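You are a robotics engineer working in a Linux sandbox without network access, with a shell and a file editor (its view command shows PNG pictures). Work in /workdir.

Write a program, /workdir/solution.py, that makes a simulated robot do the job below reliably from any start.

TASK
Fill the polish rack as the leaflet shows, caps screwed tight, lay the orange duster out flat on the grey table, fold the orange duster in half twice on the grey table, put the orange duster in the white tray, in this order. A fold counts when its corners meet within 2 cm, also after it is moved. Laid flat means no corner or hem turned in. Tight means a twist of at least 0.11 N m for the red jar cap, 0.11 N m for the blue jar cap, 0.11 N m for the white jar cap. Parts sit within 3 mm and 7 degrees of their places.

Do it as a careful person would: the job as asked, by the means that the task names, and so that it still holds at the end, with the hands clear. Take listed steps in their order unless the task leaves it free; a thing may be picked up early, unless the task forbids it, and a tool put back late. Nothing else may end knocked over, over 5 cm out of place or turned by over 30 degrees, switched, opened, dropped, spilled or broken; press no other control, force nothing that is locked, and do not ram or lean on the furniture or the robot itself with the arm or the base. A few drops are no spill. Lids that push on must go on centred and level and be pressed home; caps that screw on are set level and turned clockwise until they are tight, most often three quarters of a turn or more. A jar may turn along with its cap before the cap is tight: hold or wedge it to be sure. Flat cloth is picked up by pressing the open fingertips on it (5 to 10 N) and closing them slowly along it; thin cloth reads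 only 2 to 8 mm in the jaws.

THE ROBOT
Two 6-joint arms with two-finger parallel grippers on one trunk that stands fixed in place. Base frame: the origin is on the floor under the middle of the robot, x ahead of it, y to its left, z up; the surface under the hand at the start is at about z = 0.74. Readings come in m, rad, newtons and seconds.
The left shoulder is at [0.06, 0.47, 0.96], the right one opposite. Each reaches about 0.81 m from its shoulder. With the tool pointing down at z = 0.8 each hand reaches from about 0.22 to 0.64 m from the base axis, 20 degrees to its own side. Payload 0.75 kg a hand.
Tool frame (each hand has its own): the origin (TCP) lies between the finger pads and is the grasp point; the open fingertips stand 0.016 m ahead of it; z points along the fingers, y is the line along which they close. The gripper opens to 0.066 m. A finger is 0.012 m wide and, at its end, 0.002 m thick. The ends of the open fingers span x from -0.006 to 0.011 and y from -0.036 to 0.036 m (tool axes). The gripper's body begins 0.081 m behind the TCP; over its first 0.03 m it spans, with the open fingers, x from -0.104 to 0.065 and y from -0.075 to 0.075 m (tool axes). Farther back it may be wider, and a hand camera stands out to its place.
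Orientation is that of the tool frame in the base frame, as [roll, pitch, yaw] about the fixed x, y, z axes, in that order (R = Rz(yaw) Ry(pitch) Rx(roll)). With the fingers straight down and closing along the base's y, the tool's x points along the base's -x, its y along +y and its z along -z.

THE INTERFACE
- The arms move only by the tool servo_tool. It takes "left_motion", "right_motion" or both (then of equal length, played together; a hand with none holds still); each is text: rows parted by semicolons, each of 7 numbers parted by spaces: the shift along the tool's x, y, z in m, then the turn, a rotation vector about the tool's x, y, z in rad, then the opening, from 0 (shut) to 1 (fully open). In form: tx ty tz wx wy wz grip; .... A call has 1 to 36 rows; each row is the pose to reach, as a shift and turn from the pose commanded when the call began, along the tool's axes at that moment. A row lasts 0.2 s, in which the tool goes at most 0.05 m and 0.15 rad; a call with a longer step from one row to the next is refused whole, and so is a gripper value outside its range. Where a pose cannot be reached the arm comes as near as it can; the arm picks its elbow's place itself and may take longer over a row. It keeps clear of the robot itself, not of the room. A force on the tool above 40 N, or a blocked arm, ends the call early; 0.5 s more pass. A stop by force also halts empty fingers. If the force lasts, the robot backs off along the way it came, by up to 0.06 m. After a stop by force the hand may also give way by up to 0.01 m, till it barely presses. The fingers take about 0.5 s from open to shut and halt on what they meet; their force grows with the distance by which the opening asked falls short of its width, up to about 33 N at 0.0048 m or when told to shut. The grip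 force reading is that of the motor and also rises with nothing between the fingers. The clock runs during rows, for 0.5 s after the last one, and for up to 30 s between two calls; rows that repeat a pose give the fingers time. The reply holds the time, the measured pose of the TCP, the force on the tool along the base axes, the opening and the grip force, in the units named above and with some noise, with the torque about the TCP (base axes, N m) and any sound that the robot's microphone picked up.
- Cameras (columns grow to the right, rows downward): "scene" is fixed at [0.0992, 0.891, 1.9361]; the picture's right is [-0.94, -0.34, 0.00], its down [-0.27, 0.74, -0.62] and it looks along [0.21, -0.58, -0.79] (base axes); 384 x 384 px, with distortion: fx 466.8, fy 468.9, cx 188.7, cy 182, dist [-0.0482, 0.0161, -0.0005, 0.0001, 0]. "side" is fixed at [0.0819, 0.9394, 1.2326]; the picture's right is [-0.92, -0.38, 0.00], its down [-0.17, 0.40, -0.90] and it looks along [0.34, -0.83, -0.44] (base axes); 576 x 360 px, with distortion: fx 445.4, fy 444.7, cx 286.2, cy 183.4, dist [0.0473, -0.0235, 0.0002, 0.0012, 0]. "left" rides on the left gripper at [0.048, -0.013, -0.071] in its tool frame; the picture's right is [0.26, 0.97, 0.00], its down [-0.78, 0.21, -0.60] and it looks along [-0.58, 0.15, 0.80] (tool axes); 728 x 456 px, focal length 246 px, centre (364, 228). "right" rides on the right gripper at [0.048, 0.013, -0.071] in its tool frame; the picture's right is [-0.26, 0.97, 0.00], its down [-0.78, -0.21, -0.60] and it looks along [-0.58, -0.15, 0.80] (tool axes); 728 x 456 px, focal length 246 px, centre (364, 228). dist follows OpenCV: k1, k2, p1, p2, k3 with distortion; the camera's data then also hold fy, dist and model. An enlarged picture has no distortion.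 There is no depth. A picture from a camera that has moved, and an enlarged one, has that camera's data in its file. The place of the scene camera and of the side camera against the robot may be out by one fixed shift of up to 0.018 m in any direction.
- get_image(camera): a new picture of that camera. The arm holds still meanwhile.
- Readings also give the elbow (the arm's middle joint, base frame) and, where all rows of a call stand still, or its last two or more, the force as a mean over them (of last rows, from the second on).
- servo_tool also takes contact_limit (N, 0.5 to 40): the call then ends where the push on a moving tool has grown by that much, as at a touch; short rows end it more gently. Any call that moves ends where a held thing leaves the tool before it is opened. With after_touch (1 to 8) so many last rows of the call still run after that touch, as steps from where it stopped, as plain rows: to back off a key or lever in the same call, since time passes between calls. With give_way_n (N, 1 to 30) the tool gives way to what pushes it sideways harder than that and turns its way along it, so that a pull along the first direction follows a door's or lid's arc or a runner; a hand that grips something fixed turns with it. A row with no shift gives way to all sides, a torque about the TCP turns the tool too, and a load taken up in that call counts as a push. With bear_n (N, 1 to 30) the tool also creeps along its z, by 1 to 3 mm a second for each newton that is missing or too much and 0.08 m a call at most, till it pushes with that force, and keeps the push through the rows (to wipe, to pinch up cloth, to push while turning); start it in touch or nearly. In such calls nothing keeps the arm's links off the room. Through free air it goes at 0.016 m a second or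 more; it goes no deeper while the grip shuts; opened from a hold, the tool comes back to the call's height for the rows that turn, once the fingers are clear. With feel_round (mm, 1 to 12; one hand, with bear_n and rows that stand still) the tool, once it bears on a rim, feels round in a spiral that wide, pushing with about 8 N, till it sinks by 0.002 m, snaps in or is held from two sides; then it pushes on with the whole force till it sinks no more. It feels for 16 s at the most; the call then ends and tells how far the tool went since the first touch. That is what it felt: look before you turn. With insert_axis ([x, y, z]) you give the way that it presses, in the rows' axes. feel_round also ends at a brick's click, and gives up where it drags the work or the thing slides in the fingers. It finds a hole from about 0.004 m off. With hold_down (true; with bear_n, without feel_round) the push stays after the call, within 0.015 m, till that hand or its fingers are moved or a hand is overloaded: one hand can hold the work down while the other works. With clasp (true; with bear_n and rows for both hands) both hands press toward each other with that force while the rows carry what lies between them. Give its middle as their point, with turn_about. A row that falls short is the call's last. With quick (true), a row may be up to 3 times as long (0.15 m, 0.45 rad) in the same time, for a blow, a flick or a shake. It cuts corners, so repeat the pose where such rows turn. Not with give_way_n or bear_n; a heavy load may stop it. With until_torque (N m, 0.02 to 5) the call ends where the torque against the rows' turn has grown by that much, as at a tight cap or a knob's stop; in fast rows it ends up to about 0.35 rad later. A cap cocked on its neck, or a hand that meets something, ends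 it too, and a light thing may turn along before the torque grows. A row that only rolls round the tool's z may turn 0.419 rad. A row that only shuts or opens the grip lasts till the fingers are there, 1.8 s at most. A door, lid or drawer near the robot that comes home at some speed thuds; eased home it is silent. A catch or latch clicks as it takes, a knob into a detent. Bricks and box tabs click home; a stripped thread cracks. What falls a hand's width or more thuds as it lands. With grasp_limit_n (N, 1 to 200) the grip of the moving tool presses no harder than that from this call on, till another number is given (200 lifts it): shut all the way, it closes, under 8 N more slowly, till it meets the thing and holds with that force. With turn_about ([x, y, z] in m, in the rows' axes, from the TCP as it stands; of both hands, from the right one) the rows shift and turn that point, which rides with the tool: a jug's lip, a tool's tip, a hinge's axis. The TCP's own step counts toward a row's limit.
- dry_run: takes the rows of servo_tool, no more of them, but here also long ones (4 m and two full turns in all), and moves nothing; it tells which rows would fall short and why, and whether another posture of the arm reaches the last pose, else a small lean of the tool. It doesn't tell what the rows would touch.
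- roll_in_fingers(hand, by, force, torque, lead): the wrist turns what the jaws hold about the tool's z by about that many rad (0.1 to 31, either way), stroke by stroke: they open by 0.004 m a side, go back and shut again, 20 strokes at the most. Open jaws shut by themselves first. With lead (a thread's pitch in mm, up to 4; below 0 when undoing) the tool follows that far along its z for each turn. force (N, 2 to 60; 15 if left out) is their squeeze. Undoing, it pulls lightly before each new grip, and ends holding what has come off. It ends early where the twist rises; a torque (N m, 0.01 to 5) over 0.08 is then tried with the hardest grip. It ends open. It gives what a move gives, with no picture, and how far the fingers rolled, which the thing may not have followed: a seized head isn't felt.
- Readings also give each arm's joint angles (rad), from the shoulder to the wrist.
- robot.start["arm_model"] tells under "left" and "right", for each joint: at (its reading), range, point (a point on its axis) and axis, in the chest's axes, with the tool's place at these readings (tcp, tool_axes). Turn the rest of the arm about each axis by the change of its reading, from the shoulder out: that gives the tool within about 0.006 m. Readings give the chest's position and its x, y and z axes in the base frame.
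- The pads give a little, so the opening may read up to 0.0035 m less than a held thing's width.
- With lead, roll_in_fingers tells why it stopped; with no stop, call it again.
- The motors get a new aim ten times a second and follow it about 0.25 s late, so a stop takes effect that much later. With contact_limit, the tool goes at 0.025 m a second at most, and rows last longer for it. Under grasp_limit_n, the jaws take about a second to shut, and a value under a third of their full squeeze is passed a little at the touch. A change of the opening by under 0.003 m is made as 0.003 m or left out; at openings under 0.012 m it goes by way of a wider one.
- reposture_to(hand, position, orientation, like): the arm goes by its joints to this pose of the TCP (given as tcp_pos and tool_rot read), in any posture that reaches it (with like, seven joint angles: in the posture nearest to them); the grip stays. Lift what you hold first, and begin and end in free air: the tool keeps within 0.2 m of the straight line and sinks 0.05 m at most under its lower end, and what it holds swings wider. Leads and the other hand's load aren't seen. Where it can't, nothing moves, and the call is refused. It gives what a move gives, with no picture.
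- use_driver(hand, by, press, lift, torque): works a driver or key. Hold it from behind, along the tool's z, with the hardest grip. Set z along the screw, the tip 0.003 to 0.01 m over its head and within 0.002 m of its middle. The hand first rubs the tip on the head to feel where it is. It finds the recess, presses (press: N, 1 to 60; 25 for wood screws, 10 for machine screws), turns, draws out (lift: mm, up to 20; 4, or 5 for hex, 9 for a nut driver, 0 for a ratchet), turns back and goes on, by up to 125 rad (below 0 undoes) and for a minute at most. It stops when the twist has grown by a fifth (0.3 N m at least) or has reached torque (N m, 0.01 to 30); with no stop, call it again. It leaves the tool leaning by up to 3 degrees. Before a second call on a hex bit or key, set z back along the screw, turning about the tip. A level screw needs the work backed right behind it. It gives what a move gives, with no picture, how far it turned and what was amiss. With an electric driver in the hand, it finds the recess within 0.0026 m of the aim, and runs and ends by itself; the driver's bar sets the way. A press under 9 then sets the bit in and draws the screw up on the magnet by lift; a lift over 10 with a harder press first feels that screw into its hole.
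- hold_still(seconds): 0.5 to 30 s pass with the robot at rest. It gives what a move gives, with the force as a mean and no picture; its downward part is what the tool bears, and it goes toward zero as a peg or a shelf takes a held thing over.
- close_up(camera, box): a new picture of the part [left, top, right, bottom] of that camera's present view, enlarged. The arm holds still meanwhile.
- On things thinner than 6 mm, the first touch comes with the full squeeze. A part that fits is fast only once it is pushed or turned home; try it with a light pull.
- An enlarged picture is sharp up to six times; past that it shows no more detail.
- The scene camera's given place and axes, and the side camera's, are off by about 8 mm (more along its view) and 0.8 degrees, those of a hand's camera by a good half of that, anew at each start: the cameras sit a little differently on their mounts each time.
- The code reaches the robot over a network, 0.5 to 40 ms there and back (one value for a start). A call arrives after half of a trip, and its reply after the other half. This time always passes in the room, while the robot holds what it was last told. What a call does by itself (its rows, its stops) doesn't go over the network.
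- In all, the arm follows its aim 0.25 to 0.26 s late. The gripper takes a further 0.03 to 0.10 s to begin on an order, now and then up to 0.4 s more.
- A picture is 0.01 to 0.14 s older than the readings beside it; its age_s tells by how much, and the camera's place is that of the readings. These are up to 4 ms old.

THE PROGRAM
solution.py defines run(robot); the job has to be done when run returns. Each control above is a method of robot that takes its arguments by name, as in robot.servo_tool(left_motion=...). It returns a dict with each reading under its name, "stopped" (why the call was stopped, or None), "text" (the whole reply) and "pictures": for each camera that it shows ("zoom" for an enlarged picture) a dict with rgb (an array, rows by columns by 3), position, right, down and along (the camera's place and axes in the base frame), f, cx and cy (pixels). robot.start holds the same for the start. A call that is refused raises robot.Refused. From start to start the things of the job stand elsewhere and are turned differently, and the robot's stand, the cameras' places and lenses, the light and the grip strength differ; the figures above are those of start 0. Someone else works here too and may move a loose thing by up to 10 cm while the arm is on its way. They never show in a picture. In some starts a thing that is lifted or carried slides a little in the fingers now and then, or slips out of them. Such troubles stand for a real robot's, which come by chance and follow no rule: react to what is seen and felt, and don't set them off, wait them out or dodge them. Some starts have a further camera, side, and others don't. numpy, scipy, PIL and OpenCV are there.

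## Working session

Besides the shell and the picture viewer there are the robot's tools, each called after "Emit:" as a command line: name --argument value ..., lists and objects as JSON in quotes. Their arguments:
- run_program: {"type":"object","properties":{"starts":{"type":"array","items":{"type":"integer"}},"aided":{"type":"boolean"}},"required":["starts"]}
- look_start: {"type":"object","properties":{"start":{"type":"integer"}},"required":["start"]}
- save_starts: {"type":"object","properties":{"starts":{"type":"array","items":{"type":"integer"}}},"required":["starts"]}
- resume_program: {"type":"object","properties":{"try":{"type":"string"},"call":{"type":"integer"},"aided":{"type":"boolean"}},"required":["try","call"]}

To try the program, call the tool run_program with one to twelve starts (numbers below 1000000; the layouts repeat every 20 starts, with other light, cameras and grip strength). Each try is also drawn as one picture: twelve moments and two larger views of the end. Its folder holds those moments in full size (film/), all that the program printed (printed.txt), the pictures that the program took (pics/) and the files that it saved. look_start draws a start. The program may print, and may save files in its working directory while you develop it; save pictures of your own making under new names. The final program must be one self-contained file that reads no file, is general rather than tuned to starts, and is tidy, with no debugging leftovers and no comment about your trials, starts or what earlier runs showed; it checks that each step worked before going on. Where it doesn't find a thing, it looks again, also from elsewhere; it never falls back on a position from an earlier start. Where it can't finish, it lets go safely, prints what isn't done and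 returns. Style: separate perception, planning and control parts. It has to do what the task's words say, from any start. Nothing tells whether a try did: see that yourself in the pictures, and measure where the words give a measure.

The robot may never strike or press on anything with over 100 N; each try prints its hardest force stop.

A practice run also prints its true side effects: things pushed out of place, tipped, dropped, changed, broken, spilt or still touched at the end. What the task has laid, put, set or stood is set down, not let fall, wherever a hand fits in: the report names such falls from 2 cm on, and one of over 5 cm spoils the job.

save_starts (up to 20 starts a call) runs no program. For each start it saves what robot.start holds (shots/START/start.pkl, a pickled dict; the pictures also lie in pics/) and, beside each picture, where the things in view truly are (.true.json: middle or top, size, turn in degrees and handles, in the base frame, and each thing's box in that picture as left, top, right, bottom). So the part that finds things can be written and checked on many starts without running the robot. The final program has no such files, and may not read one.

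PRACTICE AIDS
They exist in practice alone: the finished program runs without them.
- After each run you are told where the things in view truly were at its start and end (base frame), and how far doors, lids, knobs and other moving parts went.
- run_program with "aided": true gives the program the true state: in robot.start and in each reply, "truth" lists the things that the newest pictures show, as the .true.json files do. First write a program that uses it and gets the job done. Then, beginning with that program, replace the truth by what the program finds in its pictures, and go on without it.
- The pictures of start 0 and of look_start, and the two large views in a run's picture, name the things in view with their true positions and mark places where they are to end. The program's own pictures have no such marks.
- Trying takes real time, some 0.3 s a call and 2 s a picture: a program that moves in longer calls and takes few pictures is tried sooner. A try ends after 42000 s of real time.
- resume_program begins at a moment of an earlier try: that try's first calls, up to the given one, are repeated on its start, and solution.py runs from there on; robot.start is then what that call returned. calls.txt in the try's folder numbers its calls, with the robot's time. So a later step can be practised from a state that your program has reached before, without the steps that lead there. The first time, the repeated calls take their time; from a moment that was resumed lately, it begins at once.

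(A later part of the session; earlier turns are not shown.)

Emit:
run_program --starts '[632,633,634,635,636,637,638,639,640,641,626,627]' --aided true

```text
start 632: the program ran to its end; ended at 644 s after 309 calls; force stops 0; side effects: duster is still touched; picture: runs/129_start632/film.png
truly, at the start (base frame, m): coarse compound jar middle [0.435, 0.298, 0.773], turned -90.0 degrees; fine compound jar middle [0.435, 0.236, 0.773], turned -90.0 degrees; finish compound jar middle [0.308, 0.334, 0.77], turned 165.0 degrees; rough sanding block middle [0.4, 0.143, 0.774], turned -90.0 degrees; smooth sanding block middle [0.317, 0.408, 0.768], turned -57.0 degrees; red jar cap middle [0.365, 0.236, 0.753], turned 90.0 degrees; blue jar cap middle [0.379, 0.411, 0.751], turned -79.0 degrees; white jar cap middle [0.365, 0.298, 0.753], turned 90.0 degrees; orange duster middle [0.384, -0.404, 0.764], its own corners [[0.398, -0.385, 0.747], [0.457, -0.465, 0.75], [0.434, -0.369, 0.789], [0.293, -0.292, 0.782]], 31% lying open; grey table top [0.598, -0.055, 0.74], turned -90.0 degrees; linen tray top [0.657, -0.419, 0.744], turned -97.0 degrees; hard rubber board middle [0.46, 0.255, 0.743], turned -90.0 degrees; beech polish rack middle [0.53, 0.255, 0.759], turned -90.0 degrees
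truly, at the end (base frame, m): coarse compound jar middle [0.435, 0.298, 0.773], turned -90.0 degrees; fine compound jar middle [0.435, 0.236, 0.773], turned -90.0 degrees; finish compound jar middle [0.308, 0.334, 0.77], turned 165.0 degrees; rough sanding block middle [0.4, 0.143, 0.774], turned -90.0 degrees; smooth sanding block middle [0.317, 0.408, 0.768], turned -57.0 degrees; red jar cap middle [0.365, 0.236, 0.753], turned 90.0 degrees; blue jar cap middle [0.379, 0.411, 0.751], turned -79.0 degrees; white jar cap middle [0.365, 0.298, 0.753], turned 90.0 degrees; orange duster middle [0.624, -0.073, 0.945], its own corners [[0.603, 0.012, 0.804], [0.638, -0.12, 0.791], [0.668, -0.145, 0.973], [0.62, 0.045, 1.072]], 18% lying open; grey table top [0.598, -0.055, 0.74], turned -90.0 degrees; linen tray top [0.657, -0.419, 0.744], turned -97.0 degrees; polish leaflet middle [0.825, -0.055, 0.873], turned -90.0 degrees; beech polish rack middle [0.53, 0.255, 0.759], turned -90.0 degrees; hard rubber board middle [0.46, 0.255, 0.743], turned -90.0 degrees; white tray middle [0.657, -0.419, 0.752], turned -97.0 degrees

start 633: the program ran to its end; ended at 742 s after 364 calls; force stops 0; side effects: none; picture: runs/129_start633/film.png
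truly, at the start (base frame, m): coarse compound jar middle [0.485, 0.348, 0.773], turned -90.0 degrees; fine compound jar middle [0.485, 0.286, 0.773], turned -90.0 degrees; finish compound jar middle [0.475, 0.443, 0.773], turned -74.0 degrees; rough sanding block middle [0.45, 0.193, 0.774], turned -90.0 degrees; smooth sanding block middle [0.45, 0.239, 0.774], turned -90.0 degrees; red jar cap middle [0.415, 0.286, 0.753], turned 90.0 degrees; blue jar cap middle [0.382, 0.419, 0.753], turned -94.0 degrees; white jar cap middle [0.415, 0.348, 0.753], turned 90.0 degrees; orange duster middle [0.42, -0.316, 0.764], its own corners [[0.431, -0.296, 0.747], [0.499, -0.368, 0.75], [0.465, -0.276, 0.789], [0.316, -0.217, 0.782]], 32% lying open; grey table top [0.648, -0.005, 0.74], turned -90.0 degrees; linen tray top [0.7, -0.362, 0.744], turned -95.0 degrees; blue dish middle [0.448, -0.319, 0.755], turned -83.0 degrees; hard rubber board middle [0.51, 0.305, 0.743], turned -90.0 degrees; beech polish rack middle [0.58, 0.305, 0.759], turned -90.0 degrees; white tray middle [0.7, -0.362, 0.752], turned -95.0 degrees
truly, at the end (base frame, m): coarse compound jar middle [0.485, 0.348, 0.773], turned -90.0 degrees; fine compound jar middle [0.485, 0.286, 0.773], turned -90.0 degrees; finish compound jar middle [0.475, 0.443, 0.773], turned -74.0 degrees; rough sanding block middle [0.45, 0.193, 0.774], turned -90.0 degrees; smooth sanding block middle [0.45, 0.239, 0.774], turned -90.0 degrees; red jar cap middle [0.415, 0.286, 0.753], turned 90.0 degrees; blue jar cap middle [0.382, 0.419, 0.753], turned -94.0 degrees; white jar cap middle [0.415, 0.348, 0.753], turned 90.0 degrees; orange duster middle [0.681, -0.36, 0.756], its own corners [[0.642, -0.274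, 0.753], [0.635, -0.275, 0.762], [0.647, -0.279, 0.768], [0.651, -0.279, 0.747]], 28% lying open; grey table top [0.648, -0.005, 0.74], turned -90.0 degrees; linen tray top [0.668, -0.353, 0.744], turned -98.0 degrees; blue dish middle [0.433, -0.359, 0.755], turned -90.0 degrees

start 634: the program ran to its end; ended at 550 s after 293 calls; force stops 0; side effects: none; picture: runs/129_start634/film.png
truly, at the start (base frame, m): coarse compound jar middle [0.435, 0.298, 0.773], turned -90.0 degrees; fine compound jar middle [0.435, 0.236, 0.773], turned -90.0 degrees; finish compound jar middle [0.375, 0.415, 0.77], turned -27.0 degrees; rough sanding block middle [0.4, 0.143, 0.774], turned -90.0 degrees; smooth sanding block middle [0.4, 0.189, 0.774], turned -90.0 degrees; red jar cap middle [0.365, 0.236, 0.753], turned 90.0 degrees; blue jar cap middle [0.316, 0.41, 0.751], turned 109.0 degrees; white jar cap middle [0.365, 0.298, 0.753], turned 90.0 degrees; orange duster middle [0.372, -0.37, 0.764], its own corners [[0.384, -0.35, 0.747], [0.448, -0.427, 0.75], [0.42, -0.332, 0.789], [0.274, -0.264, 0.782]], 32% lying open; grey table top [0.598, -0.055, 0.74], turned -90.0 degrees; linen tray top [0.648, -0.439, 0.744], turned -82.0 degrees; blue dish middle [0.4, -0.375, 0.755], turned -87.0 degrees; hard rubber board middle [0.46, 0.255, 0.743], turned -90.0 degrees; beech polish rack middle [0.53, 0.255, 0.759], turned -90.0 degrees
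truly, at the end (base frame, m): coarse compound jar middle [0.435, 0.298, 0.773], turned -90.0 degrees; fine compound jar middle [0.435, 0.236, 0.773], turned -90.0 degrees; finish compound jar middle [0.375, 0.415, 0.77], turned -27.0 degrees; rough sanding block middle [0.4, 0.143, 0.774], turned -90.0 degrees; smooth sanding block middle [0.4, 0.189, 0.774], turned -90.0 degrees; red jar cap middle [0.365, 0.236, 0.753], turned 90.0 degrees; blue jar cap middle [0.316, 0.41, 0.751], turned 109.0 degrees; white jar cap middle [0.365, 0.298, 0.753], turned 90.0 degrees; orange duster middle [0.613, -0.418, 0.755], its own corners [[0.55, -0.35, 0.751], [0.548, -0.345, 0.762], [0.562, -0.349, 0.765], [0.561, -0.352, 0.747]], 28% lying open; grey table top [0.598, -0.055, 0.74], turned -90.0 degrees; linen tray top [0.614, -0.411, 0.744], turned -97.0 degrees; blue dish middle [0.377, -0.419, 0.755], turned -91.0 degrees

start 635: the program ran to its end; ended at 624 s after 306 calls; force stops 0; side effects: duster is still touched; picture: runs/129_start635/film.png
truly, at the start (base frame, m): coarse compound jar middle [0.435, 0.298, 0.773], turned -90.0 degrees; fine compound jar middle [0.435, 0.236, 0.773], turned -90.0 degrees; finish compound jar middle [0.362, 0.421, 0.77], turned -20.0 degrees; rough sanding block middle [0.4, 0.143, 0.774], turned -90.0 degrees; smooth sanding block middle [0.4, 0.189, 0.774], turned -90.0 degrees; red jar cap middle [0.365, 0.236, 0.753], turned 90.0 degrees; blue jar cap middle [0.317, 0.35, 0.751], turned -76.0 degrees; white jar cap middle [0.365, 0.298, 0.753], turned 90.0 degrees; orange duster middle [0.369, -0.401, 0.764], its own corners [[0.383, -0.384, 0.747], [0.437, -0.467, 0.75], [0.42, -0.37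, 0.789], [0.285, -0.284, 0.782]], 31% lying open; grey table top [0.598, -0.055, 0.74], turned -90.0 degrees; linen tray top [0.653, -0.422, 0.744], turned -98.0 degrees; blue dish middle [0.396, -0.41, 0.755], turned -94.0 degrees; hard rubber board middle [0.46, 0.255, 0.743], turned -90.0 degrees; beech polish rack middle [0.53, 0.255, 0.759], turned -90.0 degrees
truly, at the end (base frame, m): coarse compound jar middle [0.435, 0.298, 0.773], turned -90.0 degrees; fine compound jar middle [0.435, 0.236, 0.773], turned -90.0 degrees; finish compound jar middle [0.362, 0.421, 0.77], turned -20.0 degrees; rough sanding block middle [0.4, 0.143, 0.774], turned -90.0 degrees; smooth sanding block middle [0.4, 0.189, 0.774], turned -90.0 degrees; red jar cap middle [0.365, 0.236, 0.753], turned 90.0 degrees; blue jar cap middle [0.317, 0.35, 0.751], turned -76.0 degrees; white jar cap middle [0.365, 0.298, 0.753], turned 90.0 degrees; orange duster middle [0.621, -0.069, 0.935], its own corners [[0.626, -0.213, 1.036], [0.653, 0.028, 0.999], [0.619, 0.093, 0.846], [0.588, -0.169, 0.779]], 21% lying open; grey table top [0.598, -0.055, 0.74], turned -90.0 degrees; linen tray top [0.637, -0.395, 0.744], turned -97.0 degrees; polish leaflet middle [0.825, -0.055, 0.873], turned -90.0 degrees; white tray middle [0.637, -0.395, 0.752], turned -97.0 degrees; beech polish rack middle [0.53, 0.255, 0.759], turned -90.0 degrees; hard rubber board middle [0.46, 0.255, 0.743], turned -90.0 degrees; blue dish middle [0.396, -0.41, 0.755], turned -94.0 degrees

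start 636: the program ran to its end; ended at 707 s after 353 calls; force stops 0; side effects: none; picture: runs/129_start636/film.png
truly, at the start (base frame, m): coarse compound jar middle [0.435, 0.398, 0.773], turned -90.0 degrees; fine compound jar middle [0.435, 0.336, 0.773], turned -90.0 degrees; finish compound jar middle [0.435, 0.46, 0.773], turned -90.0 degrees; rough sanding block middle [0.4, 0.243, 0.774], turned -90.0 degrees; smooth sanding block middle [0.4, 0.289, 0.774], turned -90.0 degrees; red jar cap middle [0.365, 0.336, 0.753], turned 90.0 degrees; blue jar cap middle [0.371, 0.494, 0.753], turned 118.0 degrees; white jar cap middle [0.345, 0.422, 0.753], turned 76.0 degrees; orange duster middle [0.375, -0.292, 0.764], its own corners [[0.389, -0.274, 0.747], [0.447, -0.354, 0.75], [0.425, -0.258, 0.789], [0.285, -0.18, 0.782]], 31% lying open; grey table top [0.598, 0.045, 0.74], turned -90.0 degrees; linen tray top [0.646, -0.308, 0.744], turned -88.0 degrees; hard rubber board middle [0.46, 0.355, 0.743], turned -90.0 degrees; beech polish rack middle [0.53, 0.355, 0.759], turned -90.0 degrees; blue dish middle [0.402, -0.299, 0.755], turned -91.0 degrees
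truly, at the end (base frame, m): coarse compound jar middle [0.435, 0.398, 0.773], turned -90.0 degrees; fine compound jar middle [0.435, 0.336, 0.773], turned -90.0 degrees; finish compound jar middle [0.435, 0.46, 0.773], turned -90.0 degrees; rough sanding block middle [0.4, 0.243, 0.774], turned -90.0 degrees; smooth sanding block middle [0.4, 0.289, 0.774], turned -90.0 degrees; red jar cap middle [0.365, 0.336, 0.753], turned 90.0 degrees; blue jar cap middle [0.371, 0.494, 0.753], turned 118.0 degrees; white jar cap middle [0.345, 0.422, 0.753], turned 76.0 degrees; orange duster middle [0.641, -0.3, 0.755], its own corners [[0.594, -0.227, 0.747], [0.584, -0.223, 0.753], [0.577, -0.228, 0.76], [0.589, -0.236, 0.765]], 28% lying open; grey table top [0.598, 0.045, 0.74], turned -90.0 degrees; linen tray top [0.638, -0.3, 0.744], turned -96.0 degrees; hard rubber board middle [0.46, 0.355, 0.743], turned -90.0 degrees; blue dish middle [0.41, -0.283, 0.755], turned -92.0 degrees; beech polish rack middle [0.53, 0.355, 0.759], turned -90.0 degrees

start 637: the program ran to its end; ended at 629 s after 322 calls; force stops 1, the hardest at 40 N; side effects: duster is still touched; picture: runs/129_start637/film.png
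truly, at the start (base frame, m): coarse compound jar middle [0.435, 0.298, 0.773], turned -90.0 degrees; fine compound jar middle [0.435, 0.236, 0.773], turned -90.0 degrees; finish compound jar middle [0.43, 0.389, 0.773], turned 95.0 degrees; rough sanding block middle [0.4, 0.143, 0.774], turned -90.0 degrees; smooth sanding block middle [0.4, 0.189, 0.774], turned -90.0 degrees; red jar cap middle [0.365, 0.236, 0.753], turned 90.0 degrees; blue jar cap middle [0.315, 0.414, 0.747], turned 138.0 degrees; white jar cap middle [0.351, 0.34, 0.753], turned -15.0 degrees; orange duster middle [0.357, -0.366, 0.764], its own corners [[0.37, -0.347, 0.747], [0.433, -0.423, 0.75], [0.405, -0.328, 0.789], [0.259, -0.261, 0.782]], 31% lying open; grey table top [0.598, -0.055, 0.74], turned -90.0 degrees; linen tray top [0.638, -0.409, 0.744], turned -90.0 degrees; hard rubber board middle [0.46, 0.255, 0.743], turned -90.0 degrees; beech polish rack middle [0.53, 0.255, 0.759], turned -90.0 degrees; blue dish middle [0.385, -0.371, 0.755], turned -87.0 degrees
truly, at the end (base frame, m): coarse compound jar middle [0.435, 0.298, 0.773], turned -90.0 degrees; fine compound jar middle [0.435, 0.236, 0.773], turned -90.0 degrees; finish compound jar middle [0.43, 0.389, 0.773], turned 95.0 degrees; rough sanding block middle [0.4, 0.143, 0.774], turned -90.0 degrees; smooth sanding block middle [0.4, 0.189, 0.774], turned -90.0 degrees; red jar cap middle [0.365, 0.236, 0.753], turned 90.0 degrees; blue jar cap middle [0.315, 0.414, 0.747], turned 138.0 degrees; white jar cap middle [0.351, 0.34, 0.753], turned -15.0 degrees; orange duster middle [0.48, -0.085, 0.755], its own corners [[0.395, -0.035, 0.758], [0.583, -0.18, 0.759], [0.467, -0.127, 0.743], [0.427, -0.047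, 0.743]], 35% lying open; grey table top [0.598, -0.055, 0.74], turned -90.0 degrees; linen tray top [0.642, -0.4, 0.744], turned -91.0 degrees; white tray middle [0.642, -0.4, 0.752], turned -91.0 degrees; polish leaflet middle [0.825, -0.055, 0.873], turned -90.0 degrees; hard rubber board middle [0.46, 0.255, 0.743], turned -90.0 degrees; beech polish rack middle [0.53, 0.255, 0.759], turned -90.0 degrees; blue dish middle [0.385, -0.408, 0.755], turned -89.0 degrees

start 638: the program ran to its end; ended at 608 s after 304 calls; force stops 1, the hardest at 40 N; side effects: wash tub was pushed out of place; picture: runs/129_start638/film.png
truly, at the start (base frame, m): coarse compound jar middle [0.485, 0.348, 0.773], turned -90.0 degrees; fine compound jar middle [0.485, 0.286, 0.773], turned -90.0 degrees; finish compound jar middle [0.495, 0.43, 0.773], turned 155.0 degrees; rough sanding block middle [0.45, 0.193, 0.774], turned -90.0 degrees; smooth sanding block middle [0.45, 0.239, 0.774], turned -90.0 degrees; red jar cap middle [0.415, 0.286, 0.753], turned 90.0 degrees; blue jar cap middle [0.361, 0.345, 0.751], turned -148.0 degrees; white jar cap middle [0.415, 0.348, 0.753], turned 90.0 degrees; orange duster middle [0.432, -0.251, 0.764], its own corners [[0.448, -0.234, 0.747], [0.498, -0.319, 0.75], [0.486, -0.222, 0.789], [0.353, -0.131, 0.782]], 31% lying open; grey table top [0.648, -0.005, 0.74], turned -90.0 degrees; linen tray top [0.71, -0.387, 0.744], turned -87.0 degrees; hard rubber board middle [0.51, 0.305, 0.743], turned -90.0 degrees; beech polish rack middle [0.58, 0.305, 0.759], turned -90.0 degrees; blue dish middle [0.459, -0.26, 0.755], turned -97.0 degrees
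truly, at the end (base frame, m): coarse compound jar middle [0.485, 0.348, 0.773], turned -90.0 degrees; fine compound jar middle [0.485, 0.286, 0.773], turned -90.0 degrees; finish compound jar middle [0.495, 0.43, 0.773], turned 155.0 degrees; rough sanding block middle [0.45, 0.193, 0.774], turned -90.0 degrees; smooth sanding block middle [0.45, 0.239, 0.774], turned -90.0 degrees; red jar cap middle [0.415, 0.286, 0.753], turned 90.0 degrees; blue jar cap middle [0.361, 0.345, 0.751], turned -148.0 degrees; white jar cap middle [0.415, 0.348, 0.753], turned 90.0 degrees; orange duster middle [0.612, -0.317, 0.756], its own corners [[0.555, -0.259, 0.759], [0.556, -0.252, 0.753], [0.557, -0.247, 0.747], [0.564, -0.25, 0.768]], 27% lying open; grey table top [0.648, -0.005, 0.74], turned -90.0 degrees; linen tray top [0.644, -0.355, 0.744], turned -98.0 degrees; blue dish middle [0.418, -0.36, 0.755], turned -91.0 degrees; hard rubber board middle [0.51, 0.305, 0.743], turned -90.0 degrees

start 639: the program ran to its end; ended at 730 s after 366 calls; force stops 0; side effects: wash tub was pushed out of place; picture: runs/129_start639/film.png
truly, at the start (base frame, m): coarse compound jar middle [0.435, 0.498, 0.773], turned -90.0 degrees; fine compound jar middle [0.435, 0.436, 0.773], turned -90.0 degrees; finish compound jar middle [0.426, 0.572, 0.773], turned 14.0 degrees; rough sanding block middle [0.4, 0.343, 0.774], turned -90.0 degrees; smooth sanding block middle [0.4, 0.389, 0.774], turned -90.0 degrees; red jar cap middle [0.365, 0.436, 0.753], turned 90.0 degrees; blue jar cap middle [0.345, 0.542, 0.753], turned -3.0 degrees; white jar cap middle [0.365, 0.498, 0.753], turned 90.0 degrees; orange duster middle [0.364, -0.126,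 0.764], its own corners [[0.377, -0.107, 0.747], [0.439, -0.184, 0.75], [0.413, -0.089, 0.789], [0.269, -0.018, 0.782]], 32% lying open; grey table top [0.598, 0.145, 0.74], turned -90.0 degrees; linen tray top [0.625, -0.195, 0.744], turned -90.0 degrees; blue dish middle [0.392, -0.131, 0.755], turned -88.0 degrees; hard rubber board middle [0.46, 0.455, 0.743], turned -90.0 degrees; beech polish rack middle [0.53, 0.455, 0.759], turned -90.0 degrees; white tray middle [0.625, -0.195, 0.752], turned -90.0 degrees
truly, at the end (base frame, m): coarse compound jar middle [0.435, 0.498, 0.773], turned -90.0 degrees; fine compound jar middle [0.435, 0.436, 0.773], turned -90.0 degrees; finish compound jar middle [0.426, 0.572, 0.773], turned 14.0 degrees; rough sanding block middle [0.4, 0.343, 0.774], turned -90.0 degrees; smooth sanding block middle [0.4, 0.389, 0.774], turned -90.0 degrees; red jar cap middle [0.365, 0.436, 0.753], turned 90.0 degrees; blue jar cap middle [0.345, 0.542, 0.753], turned -3.0 degrees; white jar cap middle [0.365, 0.498, 0.753], turned 90.0 degrees; orange duster middle [0.638, -0.286, 0.756], its own corners [[0.588, -0.21, 0.755], [0.596, -0.212, 0.747], [0.584, -0.217, 0.765], [0.576, -0.211, 0.76]], 28% lying open; grey table top [0.598, 0.145, 0.74], turned -90.0 degrees; linen tray top [0.628, -0.277, 0.744], turned -96.0 degrees; hard rubber board middle [0.46, 0.455, 0.743], turned -90.0 degrees; beech polish rack middle [0.53, 0.455, 0.759], turned -90.0 degrees; blue dish middle [0.389, -0.285, 0.755], turned -90.0 degrees

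start 640: the program ran to its end; ended at 604 s after 263 calls; force stops 0; side effects: wash tub was pushed out of place; picture: runs/129_start640/film.png
truly, at the start (base frame, m): coarse compound jar middle [0.435, 0.398, 0.773], turned -90.0 degrees; fine compound jar middle [0.435, 0.336, 0.773], turned -90.0 degrees; finish compound jar middle [0.435, 0.46, 0.773], turned -90.0 degrees; rough sanding block middle [0.4, 0.243, 0.774], turned -90.0 degrees; smooth sanding block middle [0.4, 0.289, 0.774], turned -90.0 degrees; red jar cap middle [0.365, 0.336, 0.753], turned 90.0 degrees; blue jar cap middle [0.318, 0.485, 0.752], turned -142.0 degrees; white jar cap middle [0.365, 0.398, 0.753], turned 90.0 degrees; orange duster middle [0.37, -0.2, 0.764], its own corners [[0.382, -0.18, 0.747], [0.447, -0.255, 0.75], [0.416, -0.161, 0.789], [0.269, -0.097, 0.782]], 31% lying open; grey table top [0.598, 0.045, 0.74], turned -90.0 degrees; linen tray top [0.657, -0.304, 0.744], turned -96.0 degrees; blue dish middle [0.398, -0.204, 0.755], turned -86.0 degrees; hard rubber board middle [0.46, 0.355, 0.743], turned -90.0 degrees; beech polish rack middle [0.53, 0.355, 0.759], turned -90.0 degrees
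truly, at the end (base frame, m): coarse compound jar middle [0.435, 0.398, 0.773], turned -90.0 degrees; fine compound jar middle [0.435, 0.336, 0.773], turned -90.0 degrees; finish compound jar middle [0.435, 0.46, 0.773], turned -90.0 degrees; rough sanding block middle [0.4, 0.243, 0.774], turned -90.0 degrees; smooth sanding block middle [0.4, 0.289, 0.774], turned -90.0 degrees; red jar cap middle [0.365, 0.336, 0.753], turned 90.0 degrees; blue jar cap middle [0.318, 0.485, 0.752], turned -142.0 degrees; white jar cap middle [0.365, 0.398, 0.753], turned 90.0 degrees; orange duster middle [0.487, 0.0, 0.749], its own corners [[0.403, 0.017, 0.749], [0.399, -0.077, 0.747], [0.419, 0.134, 0.743], [0.665, 0.05, 0.763]], 60% lying open; grey table top [0.598, 0.045, 0.74], turned -90.0 degrees; linen tray top [0.658, -0.305, 0.744], turned -96.0 degrees; hard rubber board middle [0.46, 0.355, 0.743], turned -90.0 degrees; beech polish rack middle [0.53, 0.355, 0.759], turned -90.0 degrees; blue dish middle [0.383, -0.32, 0.755], turned -89.0 degrees

start 641: the program ran to its end; ended at 657 s after 339 calls; force stops 0; side effects: duster is still touched; picture: runs/129_start641/film.png
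truly, at the start (base frame, m): coarse compound jar middle [0.435, 0.398, 0.773], turned -90.0 degrees; fine compound jar middle [0.435, 0.336, 0.773], turned -90.0 degrees; finish compound jar middle [0.373, 0.519, 0.769], turned 89.0 degrees; rough sanding block middle [0.4, 0.243, 0.774], turned -90.0 degrees; smooth sanding block middle [0.4, 0.289, 0.774], turned -90.0 degrees; red jar cap middle [0.365, 0.336, 0.753], turned 90.0 degrees; blue jar cap middle [0.452, 0.461, 0.753], turned -164.0 degrees; white jar cap middle [0.365, 0.398, 0.753], turned 90.0 degrees; orange duster middle [0.371, -0.273, 0.764], its own corners [[0.386, -0.255, 0.747], [0.439, -0.339, 0.75], [0.423, -0.242, 0.789], [0.288, -0.155, 0.782]], 31% lying open; grey table top [0.598, 0.045, 0.74], turned -90.0 degrees; linen tray top [0.649, -0.305, 0.744], turned -82.0 degrees; hard rubber board middle [0.46, 0.355, 0.743], turned -90.0 degrees; beech polish rack middle [0.53, 0.355, 0.759], turned -90.0 degrees; blue dish middle [0.398, -0.282, 0.755], turned -95.0 degrees
truly, at the end (base frame, m): coarse compound jar middle [0.435, 0.398, 0.773], turned -90.0 degrees; fine compound jar middle [0.435, 0.336, 0.773], turned -90.0 degrees; finish compound jar middle [0.373, 0.519, 0.769], turned 89.0 degrees; rough sanding block middle [0.4, 0.243, 0.774], turned -90.0 degrees; smooth sanding block middle [0.4, 0.289, 0.774], turned -90.0 degrees; red jar cap middle [0.365, 0.336, 0.753], turned 90.0 degrees; blue jar cap middle [0.452, 0.461, 0.753], turned -164.0 degrees; white jar cap middle [0.365, 0.398, 0.753], turned 90.0 degrees; orange duster middle [0.637, -0.011, 0.954], its own corners [[0.59, 0.087, 0.822], [0.664, 0.154, 1.007], [0.66, -0.111, 0.929], [0.683, -0.13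, 0.902]], 26% lying open; grey table top [0.598, 0.045, 0.74], turned -90.0 degrees; linen tray top [0.607, -0.301, 0.744], turned -97.0 degrees; polish leaflet middle [0.825, 0.045, 0.873], turned -90.0 degrees; white tray middle [0.607, -0.301, 0.752], turned -97.0 degrees; beech polish rack middle [0.53, 0.355, 0.759], turned -90.0 degrees; hard rubber board middle [0.46, 0.355, 0.743], turned -90.0 degrees; blue dish middle [0.376, -0.31, 0.755], turned -91.0 degrees

start 626: the program ran to its end; ended at 675 s after 282 calls; force stops 0; side effects: wash tub was pushed out of place; picture: runs/129_start626/film.png
truly, at the start (base frame, m): coarse compound jar middle [0.472, 0.376, 0.773], turned 147.0 degrees; fine compound jar middle [0.485, 0.286, 0.773], turned -90.0 degrees; finish compound jar middle [0.472, 0.439, 0.773], turned 147.0 degrees; rough sanding block middle [0.45, 0.193, 0.774], turned -90.0 degrees; smooth sanding block middle [0.45, 0.239, 0.774], turned -90.0 degrees; red jar cap middle [0.415, 0.286, 0.753], turned 90.0 degrees; blue jar cap middle [0.367, 0.413, 0.752], turned 105.0 degrees; white jar cap middle [0.415, 0.348, 0.753], turned 90.0 degrees; orange duster middle [0.406, -0.215, 0.764], its own corners [[0.421, -0.197, 0.747], [0.477, -0.278, 0.75], [0.457, -0.182, 0.789], [0.319, -0.1, 0.782]], 32% lying open; grey table top [0.648, -0.005, 0.74], turned -90.0 degrees; linen tray top [0.699, -0.365, 0.744], turned -104.0 degrees; blue dish middle [0.434, -0.222, 0.755], turned -92.0 degrees; hard rubber board middle [0.51, 0.305, 0.743], turned -90.0 degrees; beech polish rack middle [0.58, 0.305, 0.759], turned -90.0 degrees
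truly, at the end (base frame, m): coarse compound jar middle [0.472, 0.376, 0.773], turned 147.0 degrees; fine compound jar middle [0.485, 0.286, 0.773], turned -90.0 degrees; finish compound jar middle [0.472, 0.439, 0.773], turned 147.0 degrees; rough sanding block middle [0.45, 0.193, 0.774], turned -90.0 degrees; smooth sanding block middle [0.45, 0.239, 0.774], turned -90.0 degrees; red jar cap middle [0.415, 0.286, 0.753], turned 90.0 degrees; blue jar cap middle [0.367, 0.413, 0.752], turned 105.0 degrees; white jar cap middle [0.415, 0.348, 0.753], turned 90.0 degrees; orange duster middle [0.41, -0.093, 0.75], its own corners [[0.546, -0.074, 0.743], [0.472, -0.194, 0.758], [0.476, -0.099, 0.773], [0.35, 0.08, 0.77]], 51% lying open; grey table top [0.648, -0.005, 0.74], turned -90.0 degrees; linen tray top [0.699, -0.365, 0.744], turned -104.0 degrees; hard rubber board middle [0.51, 0.305, 0.743], turned -90.0 degrees; blue dish middle [0.419, -0.36, 0.755], turned -91.0 degrees; white tray middle [0.699, -0.365, 0.752], turned -104.0 degrees; beech polish rack middle [0.58, 0.305, 0.759], turned -90.0 degrees; polish leaflet middle [0.875, -0.005, 0.873], turned -90.0 degrees

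start 627: the program ran to its end; ended at 621 s after 324 calls; force stops 0; side effects: duster is still touched; picture: runs/129_start627/film.png
truly, at the start (base frame, m): coarse compound jar middle [0.485, 0.348, 0.773], turned -90.0 degrees; fine compound jar middle [0.485, 0.286, 0.773], turned -90.0 degrees; finish compound jar middle [0.492, 0.459, 0.771], turned 99.0 degrees; rough sanding block middle [0.45, 0.193, 0.774], turned -90.0 degrees; smooth sanding block middle [0.45, 0.239, 0.774], turned -90.0 degrees; red jar cap middle [0.415, 0.286, 0.753], turned 90.0 degrees; blue jar cap middle [0.406, 0.444, 0.753], turned -120.0 degrees; white jar cap middle [0.43, 0.389, 0.753], turned -86.0 degrees; orange duster middle [0.408, -0.352, 0.764], its own corners [[0.422, -0.334, 0.747], [0.479, -0.415, 0.75], [0.459, -0.319, 0.789], [0.319, -0.239, 0.782]], 32% lying open; grey table top [0.648, -0.005, 0.74], turned -90.0 degrees; linen tray top [0.708, -0.382, 0.744], turned -71.0 degrees; hard rubber board middle [0.51, 0.305, 0.743], turned -90.0 degrees; beech polish rack middle [0.58, 0.305, 0.759], turned -90.0 degrees; blue dish middle [0.435, -0.36, 0.755], turned -92.0 degrees
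truly, at the end (base frame, m): coarse compound jar middle [0.485, 0.348, 0.773], turned -90.0 degrees; fine compound jar middle [0.485, 0.286, 0.773], turned -90.0 degrees; finish compound jar middle [0.492, 0.459, 0.771], turned 99.0 degrees; rough sanding block middle [0.45, 0.193, 0.774], turned -90.0 degrees; smooth sanding block middle [0.45, 0.239, 0.774], turned -90.0 degrees; red jar cap middle [0.415, 0.286, 0.753], turned 90.0 degrees; blue jar cap middle [0.406, 0.444, 0.753], turned -120.0 degrees; white jar cap middle [0.43, 0.389, 0.753], turned -86.0 degrees; orange duster middle [0.401, -0.047, 0.757], its own corners [[0.353, -0.156, 0.764], [0.495, -0.112, 0.776], [0.412, -0.046, 0.743], [0.351, 0.033, 0.747]], 29% lying open; grey table top [0.648, -0.005, 0.74], turned -90.0 degrees; linen tray top [0.677, -0.35, 0.744], turned -97.0 degrees; blue dish middle [0.435, -0.36, 0.755], turned -92.0 degrees; hard rubber board middle [0.51, 0.305, 0.743], turned -90.0 degrees; beech polish rack middle [0.58, 0.305, 0.759], turned -90.0 degrees; white tray middle [0.677, -0.35, 0.752], turned -97.0 degrees
```

```bash
cd /workdir && ls runs | tail -14 && for d in runs/129_start*; do echo "== $d"; grep -E "^(before|tip|third|inside|mid|end|stroke)|before|tip8|tip0|tip-8|third|inside|stroke|mid |end " $d/out.txt | cut -c1-140 | tail -14; done
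```

```text
127_start662
127_start663
129_start626
129_start627
129_start632
129_start633
129_start634
129_start635
129_start636
129_start637
129_start638
129_start639
129_start640
129_start641
== runs/129_start626
== runs/129_start627
[198 410s/677] before 0 z [4, 11, 21, 21] [7, 10, -2] [10, 10, 5] MAX 14 3D 22
[203 418s/690] tip8 ([1, 1, 15], 5) z [4, 11, 20, 21] [8, 10, -1] [10, 11, 6] MAX 15 3D 22
[209 424s/701] tip0 ([5, 5, 15], 9) z [4, 11, 20, 20] [7, 10, -1] [10, 12, 7] MAX 16 3D 22
[216 430s/714] tip-8 ([7, 7, 14], 13) z [4, 10, 20, 20] [8, 11, -1] [10, 12, 8] MAX 17 3D 23
[221 435s/725] third ([4, 3, 10], 6) z [3, 10, 19, 20] [8, 11, -1] [11, 14, 9] MAX 18 3D 24
[225 440s/735] inside ([6, 4, 16], 9) z [3, 10, 19, 21] [9, 12, 0] [10, 15, 11] MAX 19 3D 25
[249 484s/827] before 0 z [8, 14, 24, 25] [8, 12, 0] [7, 13, 6] MAX 17 3D 24
[256 494s/844] tip8 ([1, 1, 16], 7) z [8, 14, 23, 24] [9, 12, 1] [6, 14, 8] MAX 18 3D 24
[263 501s/859] tip0 ([6, 1, 16], 8) z [7, 14, 23, 24] [8, 13, 3] [6, 14, 9] MAX 19 3D 25
[269 507s/876] tip-8 ([4, 2, 13], 17) z [7, 13, 23, 24] [8, 13, 3] [6, 16, 11] MAX 21 3D 26
[274 511s/889] third ([5, 1, 10], 12) z [7, 13, 22, 24] [10, 15, 4] [7, 16, 11] MAX 22 3D 27
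[279 517s/903] inside ([3, 0, 17], 9) z [7, 13, 22, 24] [10, 14, 4] [7, 16, 11] MAX 21 3D 26
== runs/129_start632
[184 376s/594] before 2 z [3, 8, 16, 27] [8, 12, -5] [5, 2, -2] MAX 18 3D 25
[191 388s/609] stroke11 ([8, -6, 16], 6) z [3, 8, 16, 26] [9, 13, -4] [5, 1, -2] MAX 17 3D 23
[197 395s/621] stroke4 ([10, -3, 16], 8) z [3, 8, 16, 23] [8, 12, -4] [6, 2, -1] MAX 16 3D 20
== runs/129_start633
[279 625s/1086] before 0 z [3, 9, 22, 27] [8, 13, -2] [8, 3, -2] MAX 16 3D 24
[284 633s/1100] tip8 ([1, 0, 12], 3) z [3, 9, 22, 23] [9, 12, -2] [9, 4, 0] MAX 14 3D 23
[289 638s/1110] tip0 ([4, 3, 10], 4) z [3, 9, 22, 22] [9, 13, -1] [9, 4, 1] MAX 14 3D 23
[294 642s/1122] tip-8 ([4, 6, 12], 15) z [3, 9, 22, 22] [9, 13, 0] [7, 4, 3] MAX 14 3D 24
[299 647s/1134] third ([3, 3, 3], 4) z [3, 8, 18, 22] [8, 14, -1] [8, 5, 3] MAX 16 3D 21
[303 652s/1145] inside ([4, 3, 14], 14) z [3, 9, 19, 25] [9, 15, 0] [8, 6, 5] MAX 16 3D 23
[328 700s/1241] before 0 z [8, 13, 23, 30] [9, 15, 2] [2, -3, -4] MAX 15 3D 22
[334 710s/1257] tip8 ([2, 0, 16], 4) z [8, 13, 23, 26] [10, 15, 2] [1, -3, -3] MAX 15 3D 21
[339 714s/1272] tip0 ([3, 1, 13], 5) z [8, 13, 22, 26] [10, 15, 4] [2, -2, -2] MAX 15 3D 21
[345 720s/1290] tip-8 ([6, 2, 11], 13) z [7, 13, 22, 26] [10, 16, 3] [1, -3, -2] MAX 16 3D 22
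[351 726s/1304] third ([2, 1, 4], 15) z [7, 12, 21, 26] [9, 15, 4] [2, -2, -1] MAX 15 3D 21
[358 734s/1322] inside ([6, 2, 15], 15) z [7, 13, 22, 28] [10, 16, 4] [1, -2, -1] MAX 16 3D 22
== runs/129_start634
[219 448s/777] before 1 z [3, 8, 21, 28] [9, 6, -4] [8, 10, 7] MAX 13 3D 26
[225 456s/794] inside ([5, 4, 14], 10) z [3, 8, 21, 27] [10, 6, -4] [8, 11, 8] MAX 13 3D 25
[229 460s/807] third ([4, 3, 8], 6) z [3, 8, 21, 23] [10, 8, -3] [8, 12, 8] MAX 14 3D 23
[233 465s/823] mid ([5, 3, 14], 11) z [3, 8, 21, 23] [9, 7, -5] [8, 12, 8] MAX 14 3D 23
[240 472s/840] end ([5, 2, 11], 13) z [3, 8, 21, 22] [9, 8, -3] [8, 12, 10] MAX 15 3D 23
[265 518s/937] before 1 z [7, 11, 25, 28] [11, 10, -2] [2, 4, 1] MAX 13 3D 21
[271 525s/953] inside ([2, 1, 16], 16) z [7, 12, 25, 29] [11, 10, -3] [1, 4, 2] MAX 14 3D 22
[275 530s/965] third ([4, 2, 10], 17) z [7, 11, 22, 27] [11, 13, -3] [2, 6, 2] MAX 16 3D 21
[281 536s/982] mid ([5, 0, 15], 19) z [7, 11, 22, 27] [11, 13, -2] [2, 6, 3] MAX 15 3D 21
[287 542s/997] end ([3, 0, 12], 16) z [7, 11, 22, 25] [11, 14, -1] [1, 6, 3] MAX 15 3D 21
== runs/129_start635
[186 389s/608] before 2 z [3, 4, 17, 27] [7, 11, -3] [11, 4, -2] MAX 16 3D 28
[192 400s/621] stroke11 ([7, -3, 18], 4) z [3, 4, 17, 27] [8, 11, -3] [11, 4, -2] MAX 17 3D 28
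[198 407s/632] stroke4 ([7, -3, 18], 12) z [3, 4, 16, 27] [7, 11, -3] [11, 3, -2] MAX 16 3D 28
[226 454s/728] before 2 z [7, 12, 20, 29] [8, 13, -3] [3, -6, -4] MAX 17 3D 23
[234 467s/757] stroke11 ([5, -2, 22], -3) z [7, 11, 21, 30] [9, 12, -3] [2, -5, -4] MAX 16 3D 24
[239 473s/780] stroke4 ([9, -3, 20], 2) z [7, 11, 21, 31] [9, 16, 0] [1, -4, -2] MAX 16 3D 24
== runs/129_start636
[265 577s/1096] before 0 z [3, 8, 15, 21] [9, 16, 2] [9, 6, 2] MAX 17 3D 21
[271 585s/1107] tip8 ([0, -1, 12], 1) z [3, 8, 15, 21] [9, 16, 2] [9, 6, 2] MAX 17 3D 21
[276 589s/1117] tip0 ([1, -1, 6], 10) z [3, 8, 16, 21] [10, 17, 3] [9, 5, 2] MAX 17 3D 22
[283 601s/1135] tip-8 ([5, -4, 5], 12) z [3, 8, 15, 21] [9, 16, 3] [8, 5, 3] MAX 17 3D 20
[289 611s/1148] third ([1, 0, 1], 7) z [3, 8, 15, 21] [10, 16, 4] [9, 6, 2] MAX 17 3D 21
[296 622s/1165] inside ([5, 6, 14], 10) z [3, 8, 16, 21] [11, 16, 3] [8, 5, 2] MAX 17 3D 21
[321 669s/1263] before 0 z [7, 13, 20, 25] [8, 15, 0] [3, -3, -12] MAX 18 3D 22
[327 678s/1277] tip8 ([2, -1, 12], 1) z [7, 13, 20, 25] [9, 15, 0] [2, -4, -11] MAX 17 3D 21
[332 683s/1291] tip0 ([2, 2, 11], 5) z [7, 13, 20, 25] [9, 15, 1] [3, -3, -10] MAX 16 3D 21
[338 689s/1308] tip-8 ([3, 3, 10], 17) z [7, 13, 20, 25] [9, 16, 3] [3, -3, -9] MAX 16 3D 21
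[343 694s/1318] third ([0, 1, 4], 12) z [7, 13, 20, 25] [9, 16, 3] [3, -3, -9] MAX 16 3D 21
[347 698s/1330] inside ([3, 2, 15], 11) z [7, 13, 20, 25] [10, 17, 4] [3, -3, -10] MAX 17 3D 21
== runs/129_start637
[203 423s/690] before 1 z [3, 7, 25, 28] [0, 5, -13] [10, 3, 4] MAX 17 3D 28
[209 432s/703] inside ([4, 3, 14], 9) z [3, 7, 26, 28] [0, 5, -12] [10, 3, 5] MAX 17 3D 28
[217 440s/718] third ([5, 5, 11], 8) z [3, 7, 22, 25] [1, 6, -12] [11, 6, 7] MAX 18 3D 26
[222 446s/732] mid ([5, 3, 14], 12) z [3, 7, 24, 23] [0, 6, -12] [11, 5, 7] MAX 18 3D 24
[228 451s/746] end ([7, 7, 15], 11) z [3, 7, 22, 21] [0, 6, -12] [11, 6, 7] MAX 17 3D 23
[252 488s/838] before 1 z [7, 12, 28, 29] [2, 7, -12] [4, -3, 3] MAX 20 3D 25
[258 496s/860] inside ([3, 1, 16], 12) z [7, 12, 27, 28] [2, 8, -11] [4, -3, 3] MAX 20 3D 24
[263 502s/874] third ([3, 0, 12], 15) z [7, 12, 26, 26] [2, 8, -10] [4, -3, 4] MAX 19 3D 22
[267 506s/888] mid ([6, 1, 15], 14) z [7, 12, 27, 26] [2, 8, -11] [3, -4, 5] MAX 20 3D 22
[272 511s/905] end ([2, 1, 14], 12) z [7, 12, 26, 24] [2, 8, -10] [4, -4, 6] MAX 21 3D 21
== runs/129_start638
[235 496s/750] before 2 z [3, 11, 15, 22] [5, 10, -6] [3, -2, -5] MAX 16 3D 21
[242 508s/771] stroke11 ([5, -2, 16], 4) z [3, 11, 14, 22] [4, 9, -7] [4, -1, -4] MAX 16 3D 21
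[247 514s/786] stroke4 ([5, -2, 15], 9) z [3, 11, 15, 22] [4, 9, -8] [4, 0, -3] MAX 17 3D 21
[278 573s/904] before 2 z [7, 15, 19, 27] [5, 10, -9] [1, -3, -3] MAX 19 3D 22
[286 586s/933] stroke11 ([4, -2, 18], -1) z [7, 15, 20, 34] [0, 0, -10] [-3, -10, -2] MAX 13 3D 29
[291 593s/957] stroke4 ([6, -2, 16], 1) z [7, 13, 19, 32] [1, 1, -7] [-5, -12, -2] MAX 13 3D 26
== runs/129_start639
[277 603s/1049] before 0 z [3, 10, 14, 23] [8, 16, 5] [7, 6, -2] MAX 17 3D 21
[283 611s/1062] tip8 ([1, -3, 14], 4) z [3, 11, 17, 22] [8, 16, 5] [6, 6, -1] MAX 17 3D 22
[289 616s/1073] tip0 ([4, -3, 12], 9) z [3, 11, 17, 22] [7, 16, 4] [6, 7, 0] MAX 17 3D 22
[296 623s/1086] tip-8 ([7, -6, 12], 15) z [3, 10, 16, 22] [7, 16, 5] [6, 7, 2] MAX 17 3D 22
[302 629s/1098] third ([3, -2, 4], 8) z [3, 10, 15, 21] [7, 18, 8] [7, 9, 6] MAX 20 3D 23
[309 639s/1112] inside ([2, 3, 17], 9) z [3, 9, 15, 21] [8, 18, 8] [7, 8, 6] MAX 20 3D 24
[335 693s/1217] before 0 z [7, 16, 21, 26] [8, 19, 8] [0, -2, -11] MAX 19 3D 24
[340 702s/1233] tip8 ([2, 1, 15], 3) z [7, 16, 21, 25] [8, 19, 10] [1, -2, -11] MAX 19 3D 24
[345 706s/1246] tip0 ([3, 2, 13], 6) z [7, 16, 20, 25] [8, 19, 9] [0, -2, -11] MAX 19 3D 23
[351 712s/1263] tip-8 ([6, 2, 12], 17) z [7, 16, 20, 25] [8, 19, 10] [1, -1, -10] MAX 19 3D 23
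[356 716s/1277] third ([3, 1, 7], 12) z [7, 16, 20, 26] [8, 20, 11] [1, -2, -8] MAX 20 3D 24
[360 721s/1292] inside ([3, 2, 15], 14) z [7, 15, 20, 25] [8, 20, 11] [1, -2, -7] MAX 20 3D 24
== runs/129_start640
== runs/129_start641
[234 454s/696] before 2 z [3, 8, 18, 27] [6, 12, -5] [8, 9, 5] MAX 17 3D 25
[241 466s/715] stroke11 ([6, -2, 18], 4) z [3, 8, 18, 25] [6, 11, -6] [8, 9, 6] MAX 17 3D 24
[248 478s/736] stroke4 ([4, -6, 15], 1) z [3, 8, 18, 24] [7, 11, -6] [8, 9, 6] MAX 17 3D 23
[279 533s/847] before 2 z [7, 12, 23, 28] [5, 11, -6] [2, 4, 4] MAX 17 3D 22
[287 544s/876] stroke11 ([7, -2, 22], -4) z [7, 12, 26, 28] [5, 7, -6] [1, 1, 2] MAX 13 3D 22
[293 551s/905] stroke4 ([9, -4, 16], 12) z [7, 11, 35, 37] [5, 10, -2] [0, 4, 5] MAX 12 3D 31
```

```bash
cd /workdir && cat exp/p1.py | head -150
```

```text
# no rack; firm presses on the corners of the folded duster
exec(open('/workdir/exp/lg.py').read())
SOFT=float(globals().get('SOFT',18)); MINUTES=SOFT+3
RackWork.fill=lambda w:None
DusterWork.put_back=lambda w:None
rng=np.random.default_rng(start_no()+5)
def d3(): C=C4(); return round(1000*norm(C[:,None]-C).max())
def show(w,arm,*tag):
    w.body.call('get_image',camera=arm.side); o=offs(); say(*tag,'z',I(C4()[D.order][:,2]-TABLE),o[1],o[3],'MAX',o[-1],'3D',d3()); D.rec.setdefault('pats',[]).append((D.stage,tag[0],C4()[D.order].tolist()))
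def press(w,point,z,tag,slide=0,during=False):
    o=unit(w.trail+np.cross(Z,w.trail))
    for arm in sorted(w.arms,key=lambda a:norm(a.shoulder-point)):
        try: options=pinch_stances(arm,at_height(point,z),o,.4,0,w.boxes()[:4]); break
        except Setback: pass
    f=min(options,key=lambda o:o[0])[1]
    if norm(tip_of(arm.tool)-point)>.07: w.hover({arm:f},.07,0)
    w.body.move({arm:shifted(f,(D.floor+.036-z)*Z)},speed=.1,rest=1); w.body.line_up(arm,FINGERTIP*Z,tip_of(f),-Z,.0015); f0=arm.force[2]
    w.body.move({arm:f},speed=.05,rest=2,pressing=True)
    if slide: f=shifted(f,slide*o); w.body.move({arm:f},speed=.03,rest=1,pressing=True)
    at=I(tip_of(arm.tool)-at_height(tip_of(f),TABLE)),round(arm.force[2]-f0)
    if during: show(w,arm,'  on')
    w.body.move({arm:shifted(f,(D.floor+.05-z)*Z)},speed=.06,rest=2); show(w,arm,tag,at)
def pats(w,floor,kind):
    D.floor=floor; o=unit(w.trail+np.cross(Z,w.trail)); c=lambda k:C4()[D.order][k]; show(w,w.right,'before',kind)
    if kind==0:
        for h in (8,0,-8): press(w,c(3)-.007*o,floor+h/1000,'tip%d'%h,during=h<5)
        press(w,c(2)-.006*o,floor-.003,'third',during=True); press(w,c(3)-.025*o,floor,'inside')
    elif kind==1:
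        press(w,c(3)-.025*o,floor,'inside',during=True); press(w,c(2)-.006*o,floor-.003,'third'); press(w,c(3)-.012*o,floor-.003,'mid'); press(w,c(3)-.004*o,floor-.003,'end',during=True)
    else:
        press(w,c(3)-.04*o,floor+.011,'stroke11',.05); press(w,c(3)-.03*o,floor+.004,'stroke4',.026); press(w,c(3)-.007*o,floor-.004,'tip-4')
def again(w):
    for attempt in range(40):
        hold=w.spread_out(attempt>0); kind=(start_no()+attempt)%3
        try:
            stack=w.bring_beside_tray(w.fold_twice(w.fold_once(hold))); pats(w,TABLE,kind)
            w.put_away(w.survey_stack(stack.centre)); pats(w,TABLE+.004,kind); flush('done')
        except Setback as e: say('FAIL',D.stage,e); flush(e); w.let_go()
        if time.time()-D.t0>60*SOFT: return True
DusterWork.fold_and_put_away=again
def main(robot):
    begin(robot)
    try: job(robot)
    except Cap: say('cap')
```

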